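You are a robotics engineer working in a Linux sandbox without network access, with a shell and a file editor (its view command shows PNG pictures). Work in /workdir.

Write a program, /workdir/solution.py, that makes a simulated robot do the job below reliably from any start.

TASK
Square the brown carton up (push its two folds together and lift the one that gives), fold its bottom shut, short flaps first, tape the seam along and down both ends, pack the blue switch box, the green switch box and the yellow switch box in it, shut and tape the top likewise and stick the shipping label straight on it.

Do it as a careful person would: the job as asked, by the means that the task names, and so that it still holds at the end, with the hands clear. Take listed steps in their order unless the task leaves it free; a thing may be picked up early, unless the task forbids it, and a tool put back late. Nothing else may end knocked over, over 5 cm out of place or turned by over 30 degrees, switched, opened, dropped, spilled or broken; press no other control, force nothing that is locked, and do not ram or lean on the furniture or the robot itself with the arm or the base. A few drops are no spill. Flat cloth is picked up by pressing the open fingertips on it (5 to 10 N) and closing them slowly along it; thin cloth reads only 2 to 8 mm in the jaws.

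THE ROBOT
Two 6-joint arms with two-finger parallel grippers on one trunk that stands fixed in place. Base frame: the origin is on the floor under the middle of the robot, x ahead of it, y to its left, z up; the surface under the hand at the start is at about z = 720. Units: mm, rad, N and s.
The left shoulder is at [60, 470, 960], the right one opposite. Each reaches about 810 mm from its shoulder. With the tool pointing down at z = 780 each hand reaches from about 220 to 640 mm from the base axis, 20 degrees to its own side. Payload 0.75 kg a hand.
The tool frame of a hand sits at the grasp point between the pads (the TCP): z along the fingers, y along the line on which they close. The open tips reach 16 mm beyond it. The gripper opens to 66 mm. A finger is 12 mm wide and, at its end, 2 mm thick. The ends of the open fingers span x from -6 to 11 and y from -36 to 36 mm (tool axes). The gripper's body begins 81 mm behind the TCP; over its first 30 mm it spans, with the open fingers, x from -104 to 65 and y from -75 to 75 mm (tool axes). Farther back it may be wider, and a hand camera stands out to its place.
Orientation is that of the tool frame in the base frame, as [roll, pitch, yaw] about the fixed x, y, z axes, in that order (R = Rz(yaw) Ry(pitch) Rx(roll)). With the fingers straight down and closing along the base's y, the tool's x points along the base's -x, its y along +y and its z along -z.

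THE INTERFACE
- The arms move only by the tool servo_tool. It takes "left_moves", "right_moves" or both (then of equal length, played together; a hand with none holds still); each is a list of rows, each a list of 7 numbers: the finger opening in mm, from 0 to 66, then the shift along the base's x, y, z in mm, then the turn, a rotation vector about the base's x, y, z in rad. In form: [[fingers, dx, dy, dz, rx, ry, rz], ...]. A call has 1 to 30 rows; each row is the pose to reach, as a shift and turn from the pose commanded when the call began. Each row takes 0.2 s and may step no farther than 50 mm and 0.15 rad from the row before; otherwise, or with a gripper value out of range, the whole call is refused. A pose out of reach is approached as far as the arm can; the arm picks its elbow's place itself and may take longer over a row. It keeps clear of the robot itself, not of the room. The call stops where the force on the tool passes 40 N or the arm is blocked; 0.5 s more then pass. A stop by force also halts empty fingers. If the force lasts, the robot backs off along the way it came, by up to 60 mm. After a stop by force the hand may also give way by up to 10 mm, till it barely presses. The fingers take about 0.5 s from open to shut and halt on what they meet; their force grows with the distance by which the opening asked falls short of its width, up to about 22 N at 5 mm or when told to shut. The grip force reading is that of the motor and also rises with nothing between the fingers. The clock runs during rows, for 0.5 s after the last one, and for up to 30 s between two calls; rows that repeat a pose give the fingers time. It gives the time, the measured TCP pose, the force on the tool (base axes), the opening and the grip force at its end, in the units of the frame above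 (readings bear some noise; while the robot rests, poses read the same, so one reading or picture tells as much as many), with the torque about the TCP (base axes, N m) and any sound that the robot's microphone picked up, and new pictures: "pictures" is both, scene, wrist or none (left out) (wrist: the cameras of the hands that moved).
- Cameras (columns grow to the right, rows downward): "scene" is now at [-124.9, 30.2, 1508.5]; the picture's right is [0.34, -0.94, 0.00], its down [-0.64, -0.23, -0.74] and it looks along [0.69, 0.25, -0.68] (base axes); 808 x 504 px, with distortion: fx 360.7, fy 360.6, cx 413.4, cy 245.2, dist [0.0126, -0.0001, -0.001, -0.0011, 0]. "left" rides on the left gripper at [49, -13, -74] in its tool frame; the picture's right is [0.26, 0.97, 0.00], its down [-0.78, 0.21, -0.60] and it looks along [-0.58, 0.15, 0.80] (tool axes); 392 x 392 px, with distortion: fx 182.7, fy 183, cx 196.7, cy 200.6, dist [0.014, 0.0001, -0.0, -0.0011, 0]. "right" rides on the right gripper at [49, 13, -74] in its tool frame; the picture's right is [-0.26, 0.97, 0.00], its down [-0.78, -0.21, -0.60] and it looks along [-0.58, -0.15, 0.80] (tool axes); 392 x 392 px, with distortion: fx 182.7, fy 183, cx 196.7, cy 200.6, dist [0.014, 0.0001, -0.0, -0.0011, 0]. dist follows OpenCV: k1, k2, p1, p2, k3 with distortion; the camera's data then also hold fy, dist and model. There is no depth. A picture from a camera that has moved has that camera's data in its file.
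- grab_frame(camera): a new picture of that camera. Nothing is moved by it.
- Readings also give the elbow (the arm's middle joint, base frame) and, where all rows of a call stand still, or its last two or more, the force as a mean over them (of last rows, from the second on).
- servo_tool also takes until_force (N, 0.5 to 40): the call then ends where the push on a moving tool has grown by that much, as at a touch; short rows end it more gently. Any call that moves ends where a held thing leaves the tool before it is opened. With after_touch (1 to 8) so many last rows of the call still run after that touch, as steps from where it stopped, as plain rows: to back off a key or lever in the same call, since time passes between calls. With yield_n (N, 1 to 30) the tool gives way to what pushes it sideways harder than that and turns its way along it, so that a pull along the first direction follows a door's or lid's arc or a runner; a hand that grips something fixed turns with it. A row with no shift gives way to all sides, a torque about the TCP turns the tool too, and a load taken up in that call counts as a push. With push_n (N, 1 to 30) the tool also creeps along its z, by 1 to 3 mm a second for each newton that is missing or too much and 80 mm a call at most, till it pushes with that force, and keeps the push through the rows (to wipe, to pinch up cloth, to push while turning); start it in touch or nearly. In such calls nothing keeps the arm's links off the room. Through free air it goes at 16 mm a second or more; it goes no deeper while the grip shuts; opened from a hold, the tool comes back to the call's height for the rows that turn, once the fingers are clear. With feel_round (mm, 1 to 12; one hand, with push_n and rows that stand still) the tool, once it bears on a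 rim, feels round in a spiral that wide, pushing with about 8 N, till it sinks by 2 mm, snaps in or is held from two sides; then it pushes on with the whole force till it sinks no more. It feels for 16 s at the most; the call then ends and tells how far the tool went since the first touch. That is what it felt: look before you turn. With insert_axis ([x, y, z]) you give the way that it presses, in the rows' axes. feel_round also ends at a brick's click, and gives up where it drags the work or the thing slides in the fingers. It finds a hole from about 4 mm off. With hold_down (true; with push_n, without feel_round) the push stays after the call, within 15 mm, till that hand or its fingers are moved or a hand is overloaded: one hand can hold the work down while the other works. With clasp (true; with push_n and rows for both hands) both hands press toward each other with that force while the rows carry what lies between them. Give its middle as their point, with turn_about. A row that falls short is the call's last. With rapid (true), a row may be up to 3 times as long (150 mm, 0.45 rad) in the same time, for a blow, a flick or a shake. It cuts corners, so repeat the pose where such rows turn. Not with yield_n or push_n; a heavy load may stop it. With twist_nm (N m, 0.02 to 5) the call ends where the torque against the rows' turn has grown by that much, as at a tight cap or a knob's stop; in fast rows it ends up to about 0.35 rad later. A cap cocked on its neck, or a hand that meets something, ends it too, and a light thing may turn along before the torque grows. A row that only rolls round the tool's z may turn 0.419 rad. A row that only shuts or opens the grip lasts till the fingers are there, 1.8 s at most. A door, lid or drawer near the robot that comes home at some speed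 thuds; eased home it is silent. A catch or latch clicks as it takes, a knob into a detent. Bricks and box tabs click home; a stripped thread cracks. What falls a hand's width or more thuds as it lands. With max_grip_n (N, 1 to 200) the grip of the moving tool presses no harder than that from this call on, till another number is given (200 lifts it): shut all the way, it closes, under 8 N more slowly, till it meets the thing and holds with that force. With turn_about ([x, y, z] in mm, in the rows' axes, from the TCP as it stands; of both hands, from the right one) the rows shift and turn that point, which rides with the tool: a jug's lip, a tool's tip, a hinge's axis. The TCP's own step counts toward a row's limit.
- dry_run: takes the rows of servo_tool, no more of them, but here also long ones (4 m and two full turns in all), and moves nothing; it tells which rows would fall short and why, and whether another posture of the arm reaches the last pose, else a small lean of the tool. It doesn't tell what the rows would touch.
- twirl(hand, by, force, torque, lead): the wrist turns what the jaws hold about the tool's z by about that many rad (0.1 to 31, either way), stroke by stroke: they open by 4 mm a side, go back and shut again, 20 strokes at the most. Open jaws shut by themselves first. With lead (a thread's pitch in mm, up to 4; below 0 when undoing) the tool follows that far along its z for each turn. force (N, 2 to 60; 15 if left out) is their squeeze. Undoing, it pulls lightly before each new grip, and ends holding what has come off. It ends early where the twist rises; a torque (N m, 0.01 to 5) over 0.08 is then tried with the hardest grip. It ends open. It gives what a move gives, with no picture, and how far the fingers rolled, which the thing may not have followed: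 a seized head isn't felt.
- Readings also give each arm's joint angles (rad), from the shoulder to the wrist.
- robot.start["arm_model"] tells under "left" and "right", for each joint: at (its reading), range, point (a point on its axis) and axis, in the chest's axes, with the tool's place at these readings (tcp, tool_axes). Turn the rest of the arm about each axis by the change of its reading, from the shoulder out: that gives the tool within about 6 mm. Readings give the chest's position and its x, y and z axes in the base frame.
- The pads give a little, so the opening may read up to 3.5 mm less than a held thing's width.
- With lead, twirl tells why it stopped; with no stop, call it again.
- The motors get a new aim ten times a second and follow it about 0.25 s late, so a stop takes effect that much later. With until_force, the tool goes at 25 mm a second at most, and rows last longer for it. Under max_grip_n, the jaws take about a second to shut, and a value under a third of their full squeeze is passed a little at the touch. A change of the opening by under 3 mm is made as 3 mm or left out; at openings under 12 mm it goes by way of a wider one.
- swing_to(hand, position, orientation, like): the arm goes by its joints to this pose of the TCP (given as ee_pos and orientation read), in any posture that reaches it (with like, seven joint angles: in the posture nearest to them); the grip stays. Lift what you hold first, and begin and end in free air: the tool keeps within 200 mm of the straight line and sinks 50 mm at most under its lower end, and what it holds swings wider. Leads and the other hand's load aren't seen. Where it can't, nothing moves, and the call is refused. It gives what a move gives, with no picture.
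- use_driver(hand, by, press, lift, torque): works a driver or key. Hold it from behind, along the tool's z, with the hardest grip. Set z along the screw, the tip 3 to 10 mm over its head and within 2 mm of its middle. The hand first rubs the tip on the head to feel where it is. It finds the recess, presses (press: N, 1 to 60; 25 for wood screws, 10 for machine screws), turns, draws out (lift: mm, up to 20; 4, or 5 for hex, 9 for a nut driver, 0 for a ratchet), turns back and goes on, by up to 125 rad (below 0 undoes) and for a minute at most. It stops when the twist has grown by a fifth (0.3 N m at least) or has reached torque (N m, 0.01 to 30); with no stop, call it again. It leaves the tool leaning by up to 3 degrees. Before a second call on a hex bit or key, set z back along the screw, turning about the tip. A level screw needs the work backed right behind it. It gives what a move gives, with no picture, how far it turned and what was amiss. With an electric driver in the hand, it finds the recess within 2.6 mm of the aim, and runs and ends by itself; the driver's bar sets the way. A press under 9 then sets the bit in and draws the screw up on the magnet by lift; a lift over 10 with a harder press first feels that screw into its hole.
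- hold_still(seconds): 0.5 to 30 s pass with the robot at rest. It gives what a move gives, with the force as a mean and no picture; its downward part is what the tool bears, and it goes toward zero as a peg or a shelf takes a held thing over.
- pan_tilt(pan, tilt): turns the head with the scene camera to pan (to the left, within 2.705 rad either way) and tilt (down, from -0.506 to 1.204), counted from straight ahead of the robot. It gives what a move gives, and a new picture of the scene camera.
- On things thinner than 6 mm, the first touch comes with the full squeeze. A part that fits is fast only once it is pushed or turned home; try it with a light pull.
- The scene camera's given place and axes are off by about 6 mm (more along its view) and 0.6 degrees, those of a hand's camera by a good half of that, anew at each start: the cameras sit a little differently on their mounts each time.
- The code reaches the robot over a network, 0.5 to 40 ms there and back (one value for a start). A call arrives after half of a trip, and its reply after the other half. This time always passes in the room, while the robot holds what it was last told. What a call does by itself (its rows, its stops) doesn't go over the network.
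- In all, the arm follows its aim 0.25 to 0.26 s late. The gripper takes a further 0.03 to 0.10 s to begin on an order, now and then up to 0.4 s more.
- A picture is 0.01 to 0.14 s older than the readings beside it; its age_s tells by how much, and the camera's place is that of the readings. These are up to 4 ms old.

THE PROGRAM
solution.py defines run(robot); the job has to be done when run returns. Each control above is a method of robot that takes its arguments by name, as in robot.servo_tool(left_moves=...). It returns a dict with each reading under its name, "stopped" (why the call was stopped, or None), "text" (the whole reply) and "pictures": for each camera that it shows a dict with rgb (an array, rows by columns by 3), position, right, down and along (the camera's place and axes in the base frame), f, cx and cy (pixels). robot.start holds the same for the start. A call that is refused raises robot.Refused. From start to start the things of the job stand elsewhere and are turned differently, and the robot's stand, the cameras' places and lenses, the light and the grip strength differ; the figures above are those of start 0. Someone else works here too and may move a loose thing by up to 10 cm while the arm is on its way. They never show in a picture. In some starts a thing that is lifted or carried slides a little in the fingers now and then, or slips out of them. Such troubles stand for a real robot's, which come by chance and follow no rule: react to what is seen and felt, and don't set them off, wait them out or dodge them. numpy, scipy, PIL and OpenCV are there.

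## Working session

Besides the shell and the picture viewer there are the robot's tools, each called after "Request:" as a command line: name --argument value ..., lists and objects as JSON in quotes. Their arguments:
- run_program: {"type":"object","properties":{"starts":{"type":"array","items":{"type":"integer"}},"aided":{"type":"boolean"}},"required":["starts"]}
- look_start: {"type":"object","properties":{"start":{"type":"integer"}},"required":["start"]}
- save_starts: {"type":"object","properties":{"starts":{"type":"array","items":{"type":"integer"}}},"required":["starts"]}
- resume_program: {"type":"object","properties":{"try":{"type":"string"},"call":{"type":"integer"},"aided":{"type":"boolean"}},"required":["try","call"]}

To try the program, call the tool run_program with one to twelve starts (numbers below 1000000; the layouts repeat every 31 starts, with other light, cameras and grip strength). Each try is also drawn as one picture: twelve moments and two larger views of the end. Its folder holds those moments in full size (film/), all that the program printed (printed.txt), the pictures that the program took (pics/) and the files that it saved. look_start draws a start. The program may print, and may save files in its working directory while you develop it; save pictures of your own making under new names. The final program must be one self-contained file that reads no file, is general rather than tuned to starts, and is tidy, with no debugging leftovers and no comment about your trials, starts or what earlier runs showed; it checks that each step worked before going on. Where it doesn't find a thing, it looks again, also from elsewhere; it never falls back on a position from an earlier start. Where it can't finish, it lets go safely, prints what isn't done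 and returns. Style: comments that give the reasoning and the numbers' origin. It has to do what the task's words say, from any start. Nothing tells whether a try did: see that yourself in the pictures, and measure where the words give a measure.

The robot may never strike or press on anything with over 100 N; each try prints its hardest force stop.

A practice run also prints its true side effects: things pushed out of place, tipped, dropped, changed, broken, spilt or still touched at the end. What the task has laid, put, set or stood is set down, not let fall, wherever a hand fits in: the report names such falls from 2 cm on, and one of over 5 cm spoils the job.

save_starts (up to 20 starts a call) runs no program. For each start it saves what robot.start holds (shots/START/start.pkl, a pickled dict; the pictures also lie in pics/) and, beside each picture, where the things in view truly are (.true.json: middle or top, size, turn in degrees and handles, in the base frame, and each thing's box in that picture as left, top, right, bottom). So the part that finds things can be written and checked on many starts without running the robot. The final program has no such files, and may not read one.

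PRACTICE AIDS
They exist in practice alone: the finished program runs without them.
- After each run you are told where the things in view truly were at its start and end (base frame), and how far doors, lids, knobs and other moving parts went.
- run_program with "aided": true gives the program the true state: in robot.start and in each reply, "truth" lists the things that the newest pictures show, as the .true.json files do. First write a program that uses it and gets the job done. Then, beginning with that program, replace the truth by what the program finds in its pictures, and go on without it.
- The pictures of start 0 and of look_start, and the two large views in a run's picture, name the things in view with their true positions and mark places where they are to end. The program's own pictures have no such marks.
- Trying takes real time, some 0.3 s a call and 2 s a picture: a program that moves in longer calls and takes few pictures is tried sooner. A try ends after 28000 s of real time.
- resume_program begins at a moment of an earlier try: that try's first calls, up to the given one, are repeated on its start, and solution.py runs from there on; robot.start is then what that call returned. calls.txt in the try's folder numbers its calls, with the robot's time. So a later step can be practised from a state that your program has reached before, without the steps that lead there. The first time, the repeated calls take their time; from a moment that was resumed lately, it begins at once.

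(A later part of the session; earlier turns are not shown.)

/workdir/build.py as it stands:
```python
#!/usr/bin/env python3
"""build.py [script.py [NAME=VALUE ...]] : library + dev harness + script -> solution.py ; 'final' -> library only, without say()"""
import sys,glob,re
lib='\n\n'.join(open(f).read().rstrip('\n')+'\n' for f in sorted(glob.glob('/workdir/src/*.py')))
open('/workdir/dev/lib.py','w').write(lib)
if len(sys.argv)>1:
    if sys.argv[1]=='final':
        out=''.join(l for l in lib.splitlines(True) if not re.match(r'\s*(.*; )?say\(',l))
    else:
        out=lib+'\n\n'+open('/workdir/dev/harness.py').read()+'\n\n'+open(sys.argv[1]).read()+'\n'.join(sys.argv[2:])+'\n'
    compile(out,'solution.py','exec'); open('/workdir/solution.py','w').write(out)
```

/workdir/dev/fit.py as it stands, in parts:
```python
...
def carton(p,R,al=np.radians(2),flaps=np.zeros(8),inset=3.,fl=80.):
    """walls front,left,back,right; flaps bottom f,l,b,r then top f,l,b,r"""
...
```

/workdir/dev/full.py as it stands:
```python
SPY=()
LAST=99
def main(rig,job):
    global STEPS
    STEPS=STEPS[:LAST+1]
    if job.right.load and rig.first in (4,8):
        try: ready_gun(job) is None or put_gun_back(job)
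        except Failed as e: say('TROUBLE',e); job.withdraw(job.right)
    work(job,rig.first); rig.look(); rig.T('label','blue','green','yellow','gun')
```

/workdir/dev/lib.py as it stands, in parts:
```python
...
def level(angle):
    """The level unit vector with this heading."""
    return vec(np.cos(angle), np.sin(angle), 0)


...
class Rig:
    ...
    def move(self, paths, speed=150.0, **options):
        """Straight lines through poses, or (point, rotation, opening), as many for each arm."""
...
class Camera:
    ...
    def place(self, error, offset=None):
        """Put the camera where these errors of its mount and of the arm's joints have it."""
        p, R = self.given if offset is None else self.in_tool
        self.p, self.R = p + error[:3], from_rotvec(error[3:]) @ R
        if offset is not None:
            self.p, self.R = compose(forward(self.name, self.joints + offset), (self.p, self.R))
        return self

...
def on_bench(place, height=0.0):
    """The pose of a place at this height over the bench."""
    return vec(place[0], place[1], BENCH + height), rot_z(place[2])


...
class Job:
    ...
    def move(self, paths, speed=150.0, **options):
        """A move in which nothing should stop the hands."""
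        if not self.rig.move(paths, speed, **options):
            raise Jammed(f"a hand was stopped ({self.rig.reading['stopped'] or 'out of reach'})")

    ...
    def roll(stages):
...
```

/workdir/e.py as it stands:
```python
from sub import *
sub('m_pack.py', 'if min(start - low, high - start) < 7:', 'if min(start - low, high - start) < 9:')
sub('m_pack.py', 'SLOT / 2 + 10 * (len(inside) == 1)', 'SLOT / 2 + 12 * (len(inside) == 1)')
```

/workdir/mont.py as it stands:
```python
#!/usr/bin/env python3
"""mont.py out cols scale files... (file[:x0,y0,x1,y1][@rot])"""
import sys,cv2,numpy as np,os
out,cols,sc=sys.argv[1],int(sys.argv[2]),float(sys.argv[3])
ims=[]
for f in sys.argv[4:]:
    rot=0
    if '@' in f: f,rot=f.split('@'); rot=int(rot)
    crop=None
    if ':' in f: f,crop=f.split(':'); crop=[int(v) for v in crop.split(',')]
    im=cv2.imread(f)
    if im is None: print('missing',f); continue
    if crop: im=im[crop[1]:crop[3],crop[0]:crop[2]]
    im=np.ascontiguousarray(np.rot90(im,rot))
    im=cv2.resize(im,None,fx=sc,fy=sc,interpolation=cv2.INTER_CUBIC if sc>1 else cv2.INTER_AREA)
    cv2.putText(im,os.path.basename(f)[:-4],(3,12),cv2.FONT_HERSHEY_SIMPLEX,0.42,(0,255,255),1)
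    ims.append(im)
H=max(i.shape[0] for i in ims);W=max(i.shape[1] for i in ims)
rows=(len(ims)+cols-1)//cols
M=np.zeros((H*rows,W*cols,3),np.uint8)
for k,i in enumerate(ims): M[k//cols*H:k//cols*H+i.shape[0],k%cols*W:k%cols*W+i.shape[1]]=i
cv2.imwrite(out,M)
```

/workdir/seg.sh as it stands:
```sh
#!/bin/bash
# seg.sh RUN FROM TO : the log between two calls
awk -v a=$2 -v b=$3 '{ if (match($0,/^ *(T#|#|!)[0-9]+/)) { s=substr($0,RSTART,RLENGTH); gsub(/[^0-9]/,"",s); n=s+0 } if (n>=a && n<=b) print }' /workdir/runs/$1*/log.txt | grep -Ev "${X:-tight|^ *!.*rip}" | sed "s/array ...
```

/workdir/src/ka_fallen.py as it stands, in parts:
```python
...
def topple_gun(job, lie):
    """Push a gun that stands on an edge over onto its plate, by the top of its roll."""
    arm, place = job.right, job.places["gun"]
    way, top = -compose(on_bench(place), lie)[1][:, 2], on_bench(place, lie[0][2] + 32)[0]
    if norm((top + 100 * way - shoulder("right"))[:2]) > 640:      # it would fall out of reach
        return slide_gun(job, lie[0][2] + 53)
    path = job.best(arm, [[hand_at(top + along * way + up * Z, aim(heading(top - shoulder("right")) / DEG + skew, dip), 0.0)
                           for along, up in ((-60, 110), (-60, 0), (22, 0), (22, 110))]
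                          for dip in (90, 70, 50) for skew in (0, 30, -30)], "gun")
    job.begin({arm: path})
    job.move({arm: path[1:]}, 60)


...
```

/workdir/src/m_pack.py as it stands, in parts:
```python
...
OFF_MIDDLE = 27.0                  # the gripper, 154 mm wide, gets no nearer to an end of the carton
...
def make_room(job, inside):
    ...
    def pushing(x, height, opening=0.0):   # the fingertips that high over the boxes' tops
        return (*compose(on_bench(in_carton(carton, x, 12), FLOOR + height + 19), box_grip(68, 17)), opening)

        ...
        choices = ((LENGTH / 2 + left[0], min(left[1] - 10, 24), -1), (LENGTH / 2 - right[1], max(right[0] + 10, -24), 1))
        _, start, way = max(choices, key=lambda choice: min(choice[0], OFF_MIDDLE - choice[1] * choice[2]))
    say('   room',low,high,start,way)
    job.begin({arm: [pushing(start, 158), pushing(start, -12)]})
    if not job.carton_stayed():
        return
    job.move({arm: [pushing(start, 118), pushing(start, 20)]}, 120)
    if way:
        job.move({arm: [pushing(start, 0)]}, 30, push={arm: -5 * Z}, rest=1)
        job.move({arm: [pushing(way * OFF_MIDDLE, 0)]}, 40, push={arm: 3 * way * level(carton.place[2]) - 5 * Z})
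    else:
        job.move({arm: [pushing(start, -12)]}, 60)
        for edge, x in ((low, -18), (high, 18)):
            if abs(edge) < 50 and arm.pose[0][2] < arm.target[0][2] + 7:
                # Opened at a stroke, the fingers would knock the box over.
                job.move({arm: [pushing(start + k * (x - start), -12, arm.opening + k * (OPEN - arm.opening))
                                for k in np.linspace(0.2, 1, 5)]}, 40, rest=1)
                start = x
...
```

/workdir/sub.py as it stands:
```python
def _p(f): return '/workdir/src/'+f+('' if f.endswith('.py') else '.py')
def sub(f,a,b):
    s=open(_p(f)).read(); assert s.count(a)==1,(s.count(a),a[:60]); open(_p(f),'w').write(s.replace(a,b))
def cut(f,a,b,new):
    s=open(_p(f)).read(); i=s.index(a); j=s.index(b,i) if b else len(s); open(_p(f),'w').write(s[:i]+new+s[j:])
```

Request:
resume_program --try "106_start155" --call 388 --aided true

```text
start 155: the program ran to its end; ended at 858 s after 72 calls; force stops 0; side effects: none; picture: runs/107_start155/film.png
truly, at the start (base frame, mm): brown carton middle [428.0, -100.0, 722.0], turned -90.0 degrees; blue switch box middle [423.0, 65.0, 743.0], turned 2.0 degrees; brown carton inside top [383.0, -100.0, 803.0], turned -90.0 degrees; green switch box middle [389.0, 148.0, 743.0], turned -177.0 degrees; yellow switch box middle [426.0, 221.0, 743.0], turned -176.0 degrees; shipping label middle [583.0, 150.0, 795.0], turned -90.0 degrees; brown carton left bottom flap middle [341.0, -70.0, 728.0], turned to 0.0 degrees (shut 90.0, open 0.0); brown carton front bottom flap middle [337.0, -100.0, 722.0], turned to 0.0 degrees (shut 90.0, open 0.0); brown carton left wall middle [428.0, -70.0, 728.0], turned to 2.0 degrees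 (shut 90.0, open 0.0); brown carton back bottom flap middle [337.0, -260.0, 731.0], turned to 0.0 degrees (shut 90.0, open 0.0); brown carton left top flap middle [515.0, -70.0, 728.0], turned to 0.0 degrees (shut 90.0, open 0.0); brown carton front top flap middle [519.0, -100.0, 722.0], turned to 0.0 degrees (shut 90.0, open 0.0); brown carton back wall middle [428.0, -260.0, 731.0], turned to 178.0 degrees (shut 90.0, open 0.0); brown carton back top flap middle [519.0, -260.0, 731.0], turned to 0.0 degrees (shut 90.0, open 0.0); label feeder middle [609.0, 150.0, 757.0], turned -90.0 degrees
truly, at the end (base frame, mm): brown carton middle [491.0, -174.0, 772.0], turned -70.0 degrees; blue switch box middle [395.0, -117.0, 750.0], turned 18.0 degrees; green switch box middle [460.0, -267.0, 750.0], turned 22.0 degrees; yellow switch box middle [426.0, -195.0, 746.0], turned -160.0 degrees; shipping label middle [583.0, 150.0, 795.0], turned -90.0 degrees; brown carton right top flap middle [451.0, -306.0, 860.0], turned to -1.2 degrees (shut 90.0, open 0.0); red tape gun middle [467.0, -506.0, 749.0], turned 4.0 degrees; brown carton back top flap middle [336.0, -225.0, 864.0], turned to 0.6 degrees (shut 90.0, open 0.0); brown carton right wall middle [451.0, -305.0, 772.0], turned to 91.4 degrees (shut 90.0, open 0.0)
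truly, parts that move: brown carton left bottom flap turns from 90 (shut) to 0 (open) degrees: 0 at the start, 0 to 100.9 on the way, 89.7 at the end; brown carton front bottom flap turns from 90 (shut) to 0 (open) degrees: 0 at the start, -1.7 to 90.3 on the way, 90 at the end; brown carton left wall turns from 90 (shut) to 0 (open) degrees: 2 at the start, 2 to 135 on the way, 91.4 at the end; brown carton back bottom flap turns from 90 (shut) to 0 (open) degrees: 0 at the start, -23.8 to 90.3 on the way, 90 at the end; brown carton left top flap turns from 90 (shut) to 0 (open) degrees: 0 at the start, 0 to 0 on the way, 0 at the end; brown carton front top flap turns from 90 (shut) to 0 (open) degrees: 0 at the start, -23.2 to 3.6 on the way, -5.9 at the end; brown carton back wall turns from 90 (shut) to 0 (open) degrees: 178 at the start, 45 to 178 on the way, 88.6 at the end; brown carton back top flap turns from 90 (shut) to 0 (open) degrees: 0 at the start, 0 to 5 on the way, 0.6 at the end
```

```bash
cd /workdir && ./seg.sh 107_start155 388 470 | grep -v "^ T#" | grep -v "gun?" | cut -c1-150 | head -70
```

```text
 found upright [ 420.4 -198.6 -69.4] corner 90 flaps [ 0. 12. -3. 0.] share 0.82
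 inside blue [-66. 7. 40.]
 inside green [19. 18. 26.]
 room -25.382337905244576 -7.403259648879764 2.5967403511202356 1
#395 ake_room.begin R 448 -191 931 e -0 -1 -1 a0 F 4 3 0 w0 | 
#397 next.make_room R 448 -190 793 e -1 1 -0 a0 F 0 1 0 w0 | 
#398 next.make_room R 445 -192 773 e -4 -1 -1 a0 F -7 -5 20 w0 | 
#399 next.make_room R 455 -210 776 e -2 4 3 a0 F -0 4 6 w0 | 
#400 next.make_room R 447 -189 930 e -1 -0 -1 a0 F 1 -0 -3 w0 | 
 found upright [ 420.4 -198.5 -69.5] corner 90 flaps [ 0. 13. -3. -0.] share 0.83
#405 k_inside.begin R 417 -197 933 e -2 2 -0 a0 F -4 -2 -0 w66 | 
 inside blue [-66. 9. 41.]
 inside green [28. 20. 28.]
 room -25.020288422365454 -0.0840330216492724 -12.552160722007363 0
#408 ake_room.begin R 443 -175 933 e -0 2 1 a0 F 4 2 -0 w0 | 
#410 next.make_room R 442 -177 794 e -1 -0 0 a0 F 0 1 2 w0 | 
#411 next.make_room R 442 -177 762 e -1 -1 1 a0 F 0 1 1 w0 | 
#412 next.make_room R 442 -173 762 e 1 -1 0 a0 F -3 -4 2 w66 | 
#413 next.make_room R 451 -200 762 e -3 5 1 a0 F 2 3 -2 w66 | 
#414 next.make_room R 445 -189 931 e -2 -1 -0 a0 F 0 0 -2 w66 | 
 found upright [ 423.3 -196.7 -70. ] corner 90 flaps [ 0. 13. -3. 0.] share 0.82
 inside blue [-82. 10. 27.]
 inside green [81. 21. 28.]
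 shift yellow [433.6 222.9 3.5] ('left', ([340. , 20. , 60.3]))
 box yellow [432.3 223.5 4.5] 1.0
#422 t_box.take_box L 431 223 783 e -1 -0 1 a0 F 0 -1 1 w66 | 
 box yellow [432. 223.4 4.2] 1.0
#424 t_box.take_box L 430 223 744 e -2 -0 -3 a0 F 0 -0 1 w66 | 
#425 t_box.take_box L 430 223 743 e -2 -0 -4 a0 F -0 -1 6 w52 | 
#426 e_box.back_off L 430 224 848 e -2 1 1 a0 F -0 -0 -5 w52 | 
#428 x.set_box_down L 338 19 761 e -2 -1 -1 a0 F 0 0 -1 w52 | 
#429 x.set_box_down L 338 21 744 e -2 1 -3 a0 F 1 -2 2 w52 | 
#430 ox_down.let_go L 338 21 744 e -2 1 -3 a0 F -0 0 0 w66 | 
#431 _down.back_off L 337 19 836 e -3 -1 -1 a1 F 1 -0 -3 w66 | 
 found upright [ 423.3 -196.6 -70. ] corner 90 flaps [ 0. 14. -3. -0.] share 0.84
 inside blue [-82. 10. 27.]
 inside green [81. 21. 28.]
 box yellow [341.5 26.8 60.5] 1.0
#441 _next.take_box R 355 52 780 e -1 -0 -2 a0 F 0 0 1 w66 | 
 box yellow [340. 25.8 59.9] 1.0
#443 _next.take_box R 353 51 747 e -2 -1 -0 a0 F -0 0 1 w66 | 
#444 _next.take_box R 354 51 747 e -1 -1 -0 a0 F -2 -2 4 w52 | 
#445 e_box.back_off R 353 52 849 e -2 1 2 a0 F 1 1 -4 w52 | 
#449 ck_next.put_in R 462 -183 763 e -1 -2 -3 a0 F -0 0 -2 w52 | 
#450 ck_next.put_in R 462 -183 753 e -0 -2 -2 a0 F -1 -1 4 w52 | 
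#451 put_in.let_go R 463 -182 753 e 0 -1 -2 a0 F -0 -1 2 w62 | 
#452 ck_next.put_in R 462 -183 954 e -0 -1 -0 a0 F 0 -0 -3 w62 | 
 found upright [ 423.3 -196.7 -70. ] corner 90 flaps [ 0. 14. -3. -0.] share 0.82
#457 k_inside.begin R 422 -194 933 e 0 3 -0 a0 F -3 -2 -2 w66 | 
 inside blue [-82. 10. 27.]
 inside green [80. 21. 28.]
 inside yellow [ 1. 12. 28.]
 blue 460 [395.0, -117.0, 750.0] 18.0 0
 green 460 [460.0, -267.0, 750.0] 22.0 0
 label feeder 457 [609.0, 150.0, 757.0] -90.0 0
 red tape gun 460 [467.0, -506.0, 749.0] 4.0 0
 shipping label 460 [583.0, 150.0, 795.0] -90.0 0
 yellow 460 [426.0, -195.0, 746.0] -160.0 0
calls 460 sim 858 real 168 cpu 28
```

```bash
cd /workdir && ./seg.sh 106_start158 186 260 | grep -v "^ T#" | cut -c1-170 | head -90; ls runs/106_start158/*.png | sed 's/.*\///' | awk -F_ '{n=substr($1,2)+0; if(n>186) printf "%s ", $0}'
```

```text
#186 epeat.take_gun R 377 -624 735 e -2 -0 -0 a0 F 0 -0 1 w50 | 
#187 epeat.take_gun R 377 -623 734 e -2 -0 -2 a0 F 2 -2 4 w22 | 
 !188 heard: thud
 !188 stopped in row 13 (right hand): the held thing left the tool; the commanded pose is now the measured one
 TROUBLE the right hand has lost what it held
#189 ithdraw.let_go R 379 -625 942 e 0 0 0 a0 F -1 -0 -1 w14 | 
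#190 epeat.withdraw R 380 -626 985 e 1 -0 4 a1 F 1 -1 -2 w14 | 
#191 epeat.withdraw R 381 -625 1026 e 2 -1 5 a1 F 1 -1 -2 w14 | 
#192 epeat.withdraw R 380 -624 1079 e 2 0 6 a1 F -2 1 -2 w14 | 
 lie flat: 4394 [ 476. -720. 336.] upside down: 4819 [ 460. -720. 0.] on its roll: 5250 [ 476. -720. 348.] on its roller: 12468 [ 468. -704. 0.]
 lie
 lie
 lie flat: 3653 [ 490. -728. 336.] upside down: 3092 [ 490. -696. 12.] on its roll: 3562 [ 490. -752. 336.] on its roller: 8287 [ 490. -728. 348.]
 lie
 lie
#198 un_found.begin R 350 -661 956 e -0 -1 1 a0 F -1 1 -0 w66 | 
 lie flat: 5151 [ 468. -704. -16.] upside down: 8676 [ 464. -712. 4.] on its roll: 12613 [ 464. -720. -12.] on its roller: 24766 [ 460. -716. -8.]
#201 pple_gun.begin R 454 -777 920 e 2 -2 -1 a0 F -3 2 -0 w0 | 
#202 und.topple_gun R 463 -693 920 e -0 1 -1 a1 F 1 -1 -2 w0 | 
 lie flat: 4845 [ 476. -672. 348.] upside down: 5088 [ 460. -680. 12.] on its roll: 3892 [ 476. -672. 0.] on its roller: 13237 [ 468. -656. 12.]
 lie upside down: 5004 [ 468. -650. 24.] on its roller: 7547 [ 460. -650. 12.]
 lie
 lie flat: 3303 [ 490. -680. 348.] upside down: 3246 [ 490. -680. 12.] on its roller: 7636 [ 490. -656. 12.]
 lie upside down: 2975 [ 490. -650. 24.] on its roller: 3484 [ 490. -650. 12.]
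 lie
#207 un_found.begin R 350 -626 956 e 2 2 0 a0 F -1 1 -0 w66 | 
 lie flat: 6307 [ 472. -664. -8.] upside down: 8740 [ 464. -660. 20.] on its roll: 11686 [ 464. -668. 4.] on its roller: 25230 [ 464. -664. 8.]
#210 pple_gun.begin R 475 -725 920 e 3 -1 -1 a0 F -2 2 -1 w0 | 
#211 und.topple_gun R 462 -642 922 e 1 0 1 a0 F 1 0 -2 w0 | 
 lie upside down: 5006 [ 460. -640. 24.] on its roller: 5508 [ 452. -640. 12.]
 lie flat: 5196 [ 460. -626. 0.] upside down: 5581 [ 452. -602. 36.] on its roll: 6351 [ 460. -634. 12.] on its roller: 11839 [ 452. -626. 12.]
 lie
 lie
 lie on its roller: 4022 [ 490. -626. 12.]
 lie
#216 un_found.begin R 330 -602 955 e 0 -0 -1 a0 F -3 1 -2 w66 | 
 lie flat: 6226 [ 456. -610. 8.] upside down: 8629 [ 456. -614. 32.] on its roll: 11441 [ 456. -614. 20.] on its roller: 24427 [ 452. -610. 24.]
#219 pple_gun.begin R 478 -664 920 e 1 1 -1 a0 F -1 1 1 w0 | 
#220 und.topple_gun R 444 -588 921 e 0 1 -0 a0 F 2 0 -3 w0 | 
 lie on its roll: 2509 [ 180. -640. 180.]
 lie flat: 4358 [ 444. -586. 12.] upside down: 5018 [ 444. -594. 36.] on its roll: 5987 [ 444. -586. 24.] on its roller: 13011 [ 428. -570. 36.]
 lie
 lie
 lie
 lie
#225 un_found.begin R 313 -569 956 e 0 0 1 a0 F -3 1 -1 w66 | 
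 lie flat: 5830 [ 428. -562. 24.] upside down: 8928 [ 424. -558. 52.] on its roll: 12389 [ 428. -566. 36.] on its roller: 23273 [ 424. -562. 40.]
#228 pple_gun.begin R 463 -607 921 e 0 1 0 a0 F -4 1 -1 w0 | 
#229 und.topple_gun R 411 -544 921 e 1 1 0 a0 F -0 -1 -2 w0 | 
 lie on its roll: 2500 [ 180. -648. 192.]
 lie flat: 3127 [ 396. -530. 36.] upside down: 4942 [ 420. -554. 48.] on its roll: 4269 [ 396. -538. 48.] on its roller: 11170 [ 388. -538. 48.]
 lie
 lie
 lie
 lie
#234 un_found.begin R 277 -547 956 e -2 1 0 a1 F -0 0 -1 w66 | 
 lie flat: 5429 [ 392. -522. 40.] upside down: 7558 [ 384. -522. 68.] on its roll: 12120 [ 392. -526. 52.] on its roller: 22459 [ 384. -526. 56.]
#237 pple_gun.begin R 434 -560 920 e 0 -1 -1 a0 F -2 1 0 w0 | 
#238 und.topple_gun R 366 -513 920 e 1 1 -1 a0 F 1 0 -3 w0 | 
 lie
 lie upside down: 3285 [ 388. -522. 60.] on its roll: 2668 [ 348. -514. 60.] on its roller: 11889 [ 340. -506. 72.]
 lie
 lie
 lie
 lie
#243 un_found.begin R 246 -528 954 e -1 1 -1 a0 F -0 -0 1 w66 | 
 lie flat: 4311 [ 340. -486. 60.] upside down: 6360 [ 344. -498. 80.] on its roll: 12366 [ 344. -502. 68.] on its roller: 21268 [ 340. -502. 72.]
#246 pple_gun.begin R 398 -522 920 e 1 -1 -1 a0 F -3 1 -1 w0 | 
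#247 und.topple_gun R 320 -495 921 e 1 1 -0 a0 F 1 0 -2 w0 | 
 TROUBLE the right hand has lost what it held
#248 ithdraw.let_go R 320 -495 922 e 1 0 1 a0 F 2 0 -2 w14 | 
#249 epeat.withdraw R 320 -495 943 e 1 0 1 a0 F 1 1 -2 w14 | 
#250 epeat.withdraw R 320 -495 963 e 1 1 0 a0 F 0 1 -1 w14 | 
#251 epeat.withdraw R 320 -494 991 e 1 1 0 a0 F 1 0 -2 w14 | 
 lie
 lie on its roll: 3812 [ 292. -490. 84.] on its roller: 8907 [ 292. -490. 84.]
 lie
 lie
 lie
 lie
#257 un_found.begin R 209 -516 956 e -1 0 0 a0 F -0 1 2 w66 | 
 lie upside down: 6365 [ 292. -482. 96.] on its roll: 13200 [ 296. -486. 84.] on its roller: 20004 [ 288. -486. 88.]
#260 pple_gun.begin R 349 -487 921 e 1 1 0 a0 F -2 0 -0 w0 | 
c195_scene.png c196_scene.png c199_right.png c204_scene.png c205_scene.png c208_right.png c213_scene.png c214_scene.png c217_right.png c222_scene.png c223_scene.png c226_right.png c231_scene.png c232_scene.png c235_right.png c240_scene.png c241_scene.png c244_right.png c254_scene.png c255_scene.png c258_right.png c263_scene.png c264_scene.png c267_right.png c272_scene.png c273_scene.png c276_right.png c286_scene.png c287_scene.png c290_right.png c300_scene.png c301_scene.png c304_right.png c309_scene.png c310_scene.png c313_right.png c318_scene.png c319_scene.png c322_right.png c332_scene.png c333_scene.png c336_right.png c351_scene.png c352_scene.png c355_right.png c360_scene.png c361_scene.png c364_right.png c369_scene.png c370_scene.png c373_right.png c378_scene.png c379_scene.png c382_right.png c387_scene.png c388_scene.png c391_right.png c396_scene.png c397_scene.png c400_right.png c410_scene.png c413_right.png c415_scene.png c417_right.png c427_scene.png c428_scene.png c431_right.png c446_scene.png c447_scene.png c450_right.png c460_scene.png c461_scene.png c464_right.png c474_scene.png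 c475_scene.png c478_right.png c488_scene.png c489_scene.png c492_right.png c502_scene.png c503_scene.png c506_right.png c516_scene.png c517_scene.png c520_right.png c530_scene.png c531_scene.png c534_right.png c544_scene.png c545_scene.png c548_right.png c563_scene.png c564_scene.png c567_right.png c577_scene.png c578_scene.png c581_right.png c591_scene.png c592_scene.png c595_right.png c605_scene.png c606_scene.png c609_right.png c619_scene.png c620_scene.png c623_right.png c633_scene.png c634_scene.png c637_right.png c647_scene.png c648_scene.png c651_right.png c661_scene.png c662_scene.png c665_right.png c692_scene.png 
```

```bash
cd /workdir && python3 - <<'EOF'
from sub import *
sub('m_pack.py', 'job.move({arm: [pushing(start, 0)]}, 30, push={arm: -5 * Z}, rest=1)', 'job.move({arm: [pushing(start, 3)]}, 30, push={arm: -5 * Z}, rest=1)')
sub('m_pack.py', 'job.move({arm: [pushing(way * OFF_MIDDLE, 0)]}, 40, push={arm: 3 * way * level(carton.place[2]) - 5 * Z})', 'job.move({arm: [pushing(way * OFF_MIDDLE, 3)]}, 40, push={arm: 5 * (way * level(carton.place[2]) - Z)})')
EOF
python3 mont.py v/a.png 3 1.3 runs/106_start158/c199_right.png runs/106_start158/c208_right.png runs/106_start158/c195_scene.png:560,180,808,428; grep -n "GUN" src/d_things.py; grep -l topple_gun runs/*/log.txt
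```

```text
102:GUN = (block("red", (126, 19, 26), (-124, -26.3, 30)), drum("red", 36.2, 0.5, (0, 0, 55)), drum("roll", 53, 49, (0, 0, 28.5)))
103:GUN_BULK = joined(block("gun", (130, 24, 44), (-122, -27, 24)), drum("gun", 53, 58, (0, 0, 29), 8), block("gun", (90, 52, 58), (75, -48, 29)))
104:ROLLER, ROLLER_RADIUS, GUN_HEIGHT = vec(106, -59, 28), 12.0, 58.0
runs/096_start104/log.txt
runs/098_start104/log.txt
runs/106_start158/log.txt
```

View /workdir/v/a.png

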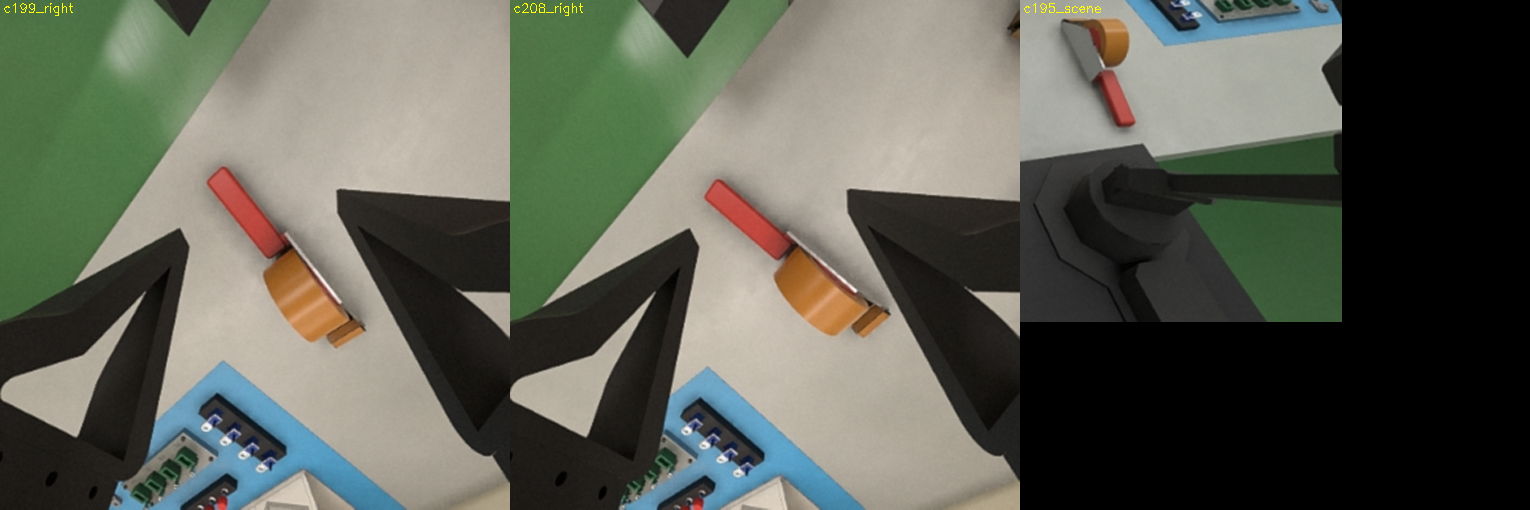

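```bash
cd /workdir && cat > e.py <<'EOF'
from sub import *
sub('ka_fallen.py', '''    """Push a gun that stands on an edge over onto its plate, by the top of its roll."""''',
'''    """Push a gun that stands on an edge over onto its plate, by the top of its roll.  The fingertip rises
    as that does; going level, its friction would hold the gun down, and only slide it along."""''')
sub('ka_fallen.py', 'on_bench(place, lie[0][2] + 32)[0]', 'on_bench(place, lie[0][2] + 53)[0]')
sub('ka_fallen.py', '((-60, 110), (-60, 0), (22, 0), (22, 110))]', '((-60, 90), (-60, -48), (5, -4), (40, -4), (40, 90))]')
EOF
python3 e.py && python3 build.py dev/full.py LAST=4
```

```text
(no output)
```

Request:
resume_program --try "106_start158" --call 192 --aided true

```text
start 158: the program ran to its end; ended at 1426 s after 549 calls; force stops 2, the hardest at 40 N; side effects: none; picture: runs/108_start158/film.png
truly, at the start (base frame, mm): brown carton middle [378.0, -200.0, 722.0], turned -90.0 degrees; blue switch box middle [373.0, -35.0, 743.0], turned 2.0 degrees; brown carton inside top [333.0, -200.0, 803.0], turned -90.0 degrees; green switch box middle [379.0, 51.0, 743.0], turned -1.0 degrees; yellow switch box middle [345.0, 143.0, 743.0], turned 27.0 degrees; shipping label middle [533.0, 50.0, 795.0], turned -90.0 degrees; brown carton left wall middle [378.0, -170.0, 728.0], turned to 2.0 degrees (shut 90.0, open 0.0); brown carton left bottom flap middle [291.0, -170.0, 728.0], turned to 0.0 degrees (shut 90.0, open 0.0); brown carton front bottom flap middle [287.0, -200.0, 722.0], turned to 0.0 degrees (shut 90.0, open 0.0); brown carton left top flap middle [466.0, -170.0, 728.0], turned to 0.0 degrees (shut 90.0, open 0.0); brown carton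 front top flap middle [469.0, -200.0, 722.0], turned to 0.0 degrees (shut 90.0, open 0.0); brown carton back wall middle [378.0, -360.0, 731.0], turned to 178.0 degrees (shut 90.0, open 0.0); brown carton back bottom flap middle [287.0, -360.0, 731.0], turned to 0.0 degrees (shut 90.0, open 0.0); brown carton back top flap middle [469.0, -360.0, 731.0], turned to 0.0 degrees (shut 90.0, open 0.0); label feeder middle [559.0, 50.0, 757.0], turned -90.0 degrees
truly, at the end (base frame, mm): brown carton middle [335.0, -239.0, 851.0], turned -67.0 degrees; blue switch box middle [592.0, -361.0, 743.0], turned 71.0 degrees; green switch box middle [379.0, 51.0, 743.0], turned -1.0 degrees; yellow switch box middle [345.0, 143.0, 743.0], turned 27.0 degrees; shipping label middle [533.0, 50.0, 795.0], turned -90.0 degrees; red tape gun middle [222.0, -520.0, 768.0], turned 91.0 degrees; brown carton right bottom flap middle [438.0, -272.0, 900.0], turned to 87.3 degrees (shut 90.0, open 0.0); brown carton front bottom flap middle [365.0, -226.0, 927.0], turned to 52.2 degrees (shut 90.0, open 0.0); brown carton right wall middle [454.0, -310.0, 851.0], turned to 89.9 degrees (shut 90.0, open 0.0); brown carton back bottom flap middle [456.0, -187.0, 927.0], turned to 52.2 degrees (shut 90.0, open 0.0); brown carton right top flap middle [454.0, -310.0, 764.0], turned to -0.0 degrees (shut 90.0, open 0.0)
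truly, parts that move: brown carton left wall turns from 90 (shut) to 0 (open) degrees: 2 at the start, 2 to 135 on the way, 89.9 at the end; brown carton left bottom flap turns from 90 (shut) to 0 (open) degrees: 0 at the start, 0 to 103.5 on the way, 87.3 at the end; brown carton front bottom flap turns from 90 (shut) to 0 (open) degrees: 0 at the start, -1.7 to 90.3 on the way, 52.2 at the end; brown carton left top flap turns from 90 (shut) to 0 (open) degrees: 0 at the start, 0 to 0 on the way, 0 at the end; brown carton front top flap turns from 90 (shut) to 0 (open) degrees: 0 at the start, -0.4 to 2.9 on the way, 0.4 at the end; brown carton back wall turns from 90 (shut) to 0 (open) degrees: 178 at the start, 45 to 178 on the way, 90.1 at the end; brown carton back bottom flap turns from 90 (shut) to 0 (open) degrees: 0 at the start, -24.3 to 90.3 on the way, 52.2 at the end; brown carton back top flap turns from 90 (shut) to 0 (open) degrees: 0 at the start, -0.2 to 4.3 on the way, 0.5 at the end
Stopped, because a hand was stopped (out of reach).  Not done: taping the bottom.
```

```bash
cd /workdir && ./seg.sh 108_start158 192 300 | grep -v "^ T#" | grep -v "^ lie$" | cut -c1-170 | head -60; tail -2 runs/108_start158/log.txt; python3 mont.py v/a.png 4 1.0 runs/108_start158/c199_right.png runs/108_start158/c208_right.png runs/108_start158/c217_right.png runs/108_start158/c226_right.png
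```

```text
 lie flat: 4438 [ 476. -720. 336.] upside down: 4823 [ 460. -720. 0.] on its roll: 5294 [ 476. -720. 348.] on its roller: 12497 [ 468. -704. 0.]
 lie flat: 3702 [ 490. -728. 336.] upside down: 3081 [ 490. -728. 0.] on its roll: 3693 [ 490. -752. 336.] on its roller: 8328 [ 490. -728. 348.]
#197 un_found.begin R 351 -660 961 e 1 -0 5 a1 F -3 2 -1 w66 | 
 lie flat: 5154 [ 468. -704. -16.] upside down: 8670 [ 464. -712. 4.] on its roll: 12435 [ 464. -720. -12.] on its roller: 24699 [ 460. -716. -8.]
#200 pple_gun.begin R 456 -779 926 e 4 -4 4 a1 F -4 4 -1 w0 | 
#201 und.topple_gun R 468 -676 926 e 2 0 4 a1 F 0 0 -2 w0 | 
 lie flat: 4984 [ 476. -680. 348.] upside down: 4677 [ 468. -712. 0.] on its roll: 4398 [ 484. -680. 0.] on its roller: 12339 [ 476. -680. 0.]
 lie upside down: 2671 [ 468. -650. 24.] on its roller: 4914 [ 460. -650. 12.]
 lie flat: 3956 [ 490. -680. 348.] upside down: 3795 [ 490. -712. 0.] on its roller: 9251 [ 490. -688. 0.]
#206 un_found.begin R 359 -639 960 e 3 0 5 a1 F -2 2 -0 w66 | 
 lie flat: 6005 [ 472. -672. -8.] upside down: 8883 [ 468. -672. 16.] on its roll: 11369 [ 468. -680. 0.] on its roller: 25125 [ 464. -676. 4.]
#209 pple_gun.begin R 473 -737 926 e 5 -2 4 a1 F -3 2 -1 w0 | 
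#210 und.topple_gun R 464 -636 927 e 2 -0 5 a1 F -0 -0 -2 w0 | 
 lie flat: 4878 [ 468. -640. 0.] upside down: 4766 [ 468. -680. 12.] on its roll: 3290 [ 484. -664. 0.] on its roller: 12224 [ 468. -648. 12.]
 lie flat: 3867 [ 468. -642. 0.] upside down: 5320 [ 468. -642. 24.] on its roll: 2967 [ 460. -642. 12.] on its roller: 11663 [ 468. -650. 12.]
 lie upside down: 4066 [ 490. -672. 12.] on its roller: 6953 [ 490. -648. 12.]
 lie upside down: 2517 [ 490. -634. 24.] on its roller: 6385 [ 490. -650. 12.]
#215 un_found.begin R 349 -622 959 e 1 -2 3 a1 F -2 3 -1 w66 | 
 lie flat: 6038 [ 468. -640. 0.] upside down: 8587 [ 468. -644. 24.] on its roll: 10745 [ 468. -644. 12.] on its roller: 24885 [ 464. -644. 12.]
#218 pple_gun.begin R 480 -702 925 e 4 0 3 a1 F -1 1 0 w0 | 
#219 und.topple_gun R 458 -605 927 e 2 -0 5 a1 F 0 -0 -3 w0 | 
 lie upside down: 4990 [ 460. -640. 24.] on its roller: 4676 [ 460. -640. 12.]
 lie flat: 5174 [ 468. -626. 0.] upside down: 5777 [ 460. -602. 36.] on its roll: 6738 [ 468. -626. 12.] on its roller: 11596 [ 460. -626. 12.]
 lie upside down: 3064 [ 490. -650. 12.] on its roller: 4884 [ 490. -626. 12.]
#224 un_found.begin R 340 -602 961 e 2 -0 6 a1 F 0 0 -0 w66 | 
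 lie flat: 6185 [ 460. -610. 8.] upside down: 8190 [ 460. -614. 32.] on its roll: 11017 [ 460. -614. 20.] on its roller: 24224 [ 456. -610. 24.]
#227 pple_gun.begin R 482 -665 927 e 2 -0 5 a1 F -3 2 -0 w0 | 
#228 und.topple_gun R 442 -573 926 e 2 -0 4 a1 F 1 0 -2 w0 | 
 lie flat: 4707 [ 452. -586. 12.] upside down: 6221 [ 436. -570. 48.] on its roll: 6022 [ 452. -594. 24.] on its roller: 11989 [ 444. -578. 36.]
#233 un_found.begin R 330 -578 961 e 2 -0 6 a1 F -2 1 -1 w66 | 
 lie flat: 5925 [ 440. -566. 24.] upside down: 9212 [ 440. -570. 48.] on its roll: 12138 [ 444. -574. 32.] on its roller: 23668 [ 436. -574. 36.]
#236 pple_gun.begin R 474 -623 926 e 2 -1 4 a1 F -1 0 -0 w0 | 
#237 und.topple_gun R 416 -541 927 e 3 0 5 a1 F 1 0 -2 w0 | 
 lie on its roll: 2544 [ 188. -656. 192.]
 lie flat: 3778 [ 436. -554. 24.] upside down: 5615 [ 412. -538. 60.] on its roll: 5326 [ 428. -562. 36.] on its roller: 11367 [ 420. -546. 48.]
#242 un_found.begin R 312 -556 960 e 2 0 5 a1 F -3 1 -1 w66 | 
 lie flat: 5411 [ 420. -542. 32.] upside down: 8668 [ 412. -542. 60.] on its roll: 12592 [ 420. -546. 44.] on its roller: 22884 [ 416. -542. 48.]
#245 pple_gun.begin R 463 -583 926 e 2 -1 4 a1 F -1 -0 1 w0 | 
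#246 und.topple_gun R 388 -515 927 e 2 -0 5 a1 F 1 0 -3 w0 | 
 lie flat: 3349 [ 404. -530. 36.] upside down: 4765 [ 428. -554. 48.] on its roll: 4624 [ 404. -530. 48.] on its roller: 10811 [ 388. -522. 60.]
#251 un_found.begin R 287 -542 960 e 1 -1 4 a1 F 0 0 1 w66 | 
 lie flat: 5219 [ 396. -514. 44.] upside down: 7623 [ 384. -514. 72.] on its roll: 12688 [ 400. -522. 52.] on its roller: 22767 [ 392. -522. 56.]
#254 pple_gun.begin R 443 -557 927 e 2 -1 5 a1 F -3 1 -0 w0 | 
#255 und.topple_gun R 361 -499 926 e 2 0 4 a1 F 0 -0 -3 w0 | 
 lie upside down: 3979 [ 396. -530. 60.] on its roll: 3733 [ 372. -514. 60.] on its roller: 10873 [ 372. -514. 60.]
#260 un_found.begin R 271 -534 960 e 1 -0 4 a1 F 0 1 1 w66 | 
 lie flat: 4762 [ 364. -490. 56.] upside down: 6241 [ 360. -502. 80.] on its roll: 12128 [ 368. -506. 64.] on its roller: 21583 [ 364. -506. 68.]
#263 pple_gun.begin R 422 -530 924 e 3 -2 2 a1 F -2 0 -0 w0 | 
#264 und.topple_gun R 329 -490 926 e 2 0 4 a1 F 2 -1 -2 w0 | 
 TROUBLE it did not work
#265 ithdraw.let_go R 330 -490 928 e 3 0 6 a1 F 1 -0 -2 w14 | 
#266 epeat.withdraw R 329 -491 947 e 2 0 4 a1 F 1 1 -2 w14 | 
#267 epeat.withdraw R 327 -490 968 e 1 0 4 a1 F 1 0 -2 w14 | 
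#268 epeat.withdraw R 328 -490 995 e 1 0 3 a1 F -0 0 -2 w14 | 
 lie upside down: 3119 [ 372. -506. 72.] on its roll: 4654 [ 340. -498. 72.] on its roller: 10536 [ 340. -498. 72.]
#274 un_found.begin R 247 -522 955 e 0 1 -1 a0 F 1 1 1 w66 | 
 lie flat: 4697 [ 328. -478. 68.] upside down: 6050 [ 344. -490. 84.] on its roll: 12529 [ 340. -494. 72.] on its roller: 21238 [ 336. -494. 76.]
#277 pple_gun.begin R 397 -508 922 e 3 0 0 a0 F -4 -0 -1 w0 | 
#278 und.topple_gun R 296 -483 922 e -1 1 -1 a0 F 1 -0 -2 w0 | 
 lie upside down: 2674 [ 236. -490. 120.] on its roll: 4524 [ 268. -482. 96.] on its roller: 8864 [ 268. -482. 96.]
      yellow 741 [345.0, 143.0, 743.0] 27.0 0
calls 741 sim 1426 real 1949 cpu 516
missing runs/108_start158/c199_right.png
missing runs/108_start158/c208_right.png
missing runs/108_start158/c217_right.png
missing runs/108_start158/c226_right.png[ WARN:0@0.016] global loadsave.cpp:275 findDecoder imread_('runs/108_start158/c199_right.png'): can't open/read file: check file path/integrity
[ WARN:0@0.016] global loadsave.cpp:275 findDecoder imread_('runs/108_start158/c208_right.png'): can't open/read file: check file path/integrity
[ WARN:0@0.016] global loadsave.cpp:275 findDecoder imread_('runs/108_start158/c217_right.png'): can't open/read file: check file path/integrity
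[ WARN:0@0.016] global loadsave.cpp:275 findDecoder imread_('runs/108_start158/c226_right.png'): can't open/read file: check file path/integrity
Traceback (most recent call last):
  File "/workdir/mont.py", line 18, in <module>
    H=max(i.shape[0] for i in ims);W=max(i.shape[1] for i in ims)
ValueError: max() iterable argument is empty
```

View /workdir/v/a.png

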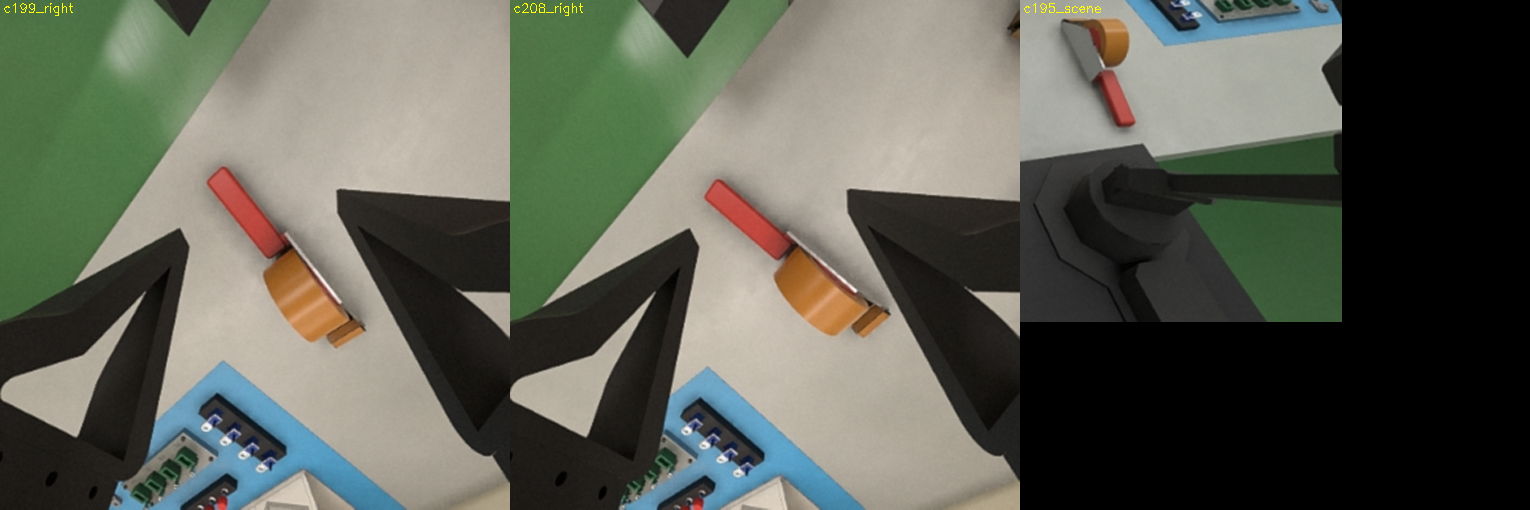

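```bash
cd /workdir && cat build.py && grep -n "class\|def \|MAX" dev/harness.py | head -40
```

```text
#!/usr/bin/env python3
"""build.py [script.py [NAME=VALUE ...]] : library + dev harness + script -> solution.py ; 'final' -> library only, without say()"""
import sys,glob,re
lib='\n\n'.join(open(f).read().rstrip('\n')+'\n' for f in sorted(glob.glob('/workdir/src/*.py')))
open('/workdir/dev/lib.py','w').write(lib)
if len(sys.argv)>1:
    if sys.argv[1]=='final':
        out=''.join(l for l in lib.splitlines(True) if not re.match(r'\s*(.*; )?say\(',l))
    else:
        out=lib+'\n\n'+open('/workdir/dev/harness.py').read()+'\n\n'+open(sys.argv[1]).read()+'\n'.join(sys.argv[2:])+'\n'
    compile(out,'solution.py','exec'); open('/workdir/solution.py','w').write(out)
3:def say(*a):
5:def _where():
9:def _plain(o):
13:def _unplain(o):
17:def _find_resume(st):
25:class DevRig(Rig):
26:    def __init__(s,robot):
37:    def note(s,r):
39:    def state(s):
42:    def save(s): _pk.dump(s.state(),open(f'state_{s.n:03d}.pkl','wb'))
43:    def call(s,name,**kw):
54:    def brief(s,cam):
59:    def play(s,rows,*a,**kw):
77:    def T(s,*names):
82:def find_carton(*a,**k):
84:def run(robot):
90:def qs(goals): say('   q',*[f"{a.side[0]}{np.round(inverse(a.side,*g[:2],a.goal),2).tolist() if inverse(a.side,*g[:2],a.goal) is not None else None}" for a,g in goals.items()])
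```

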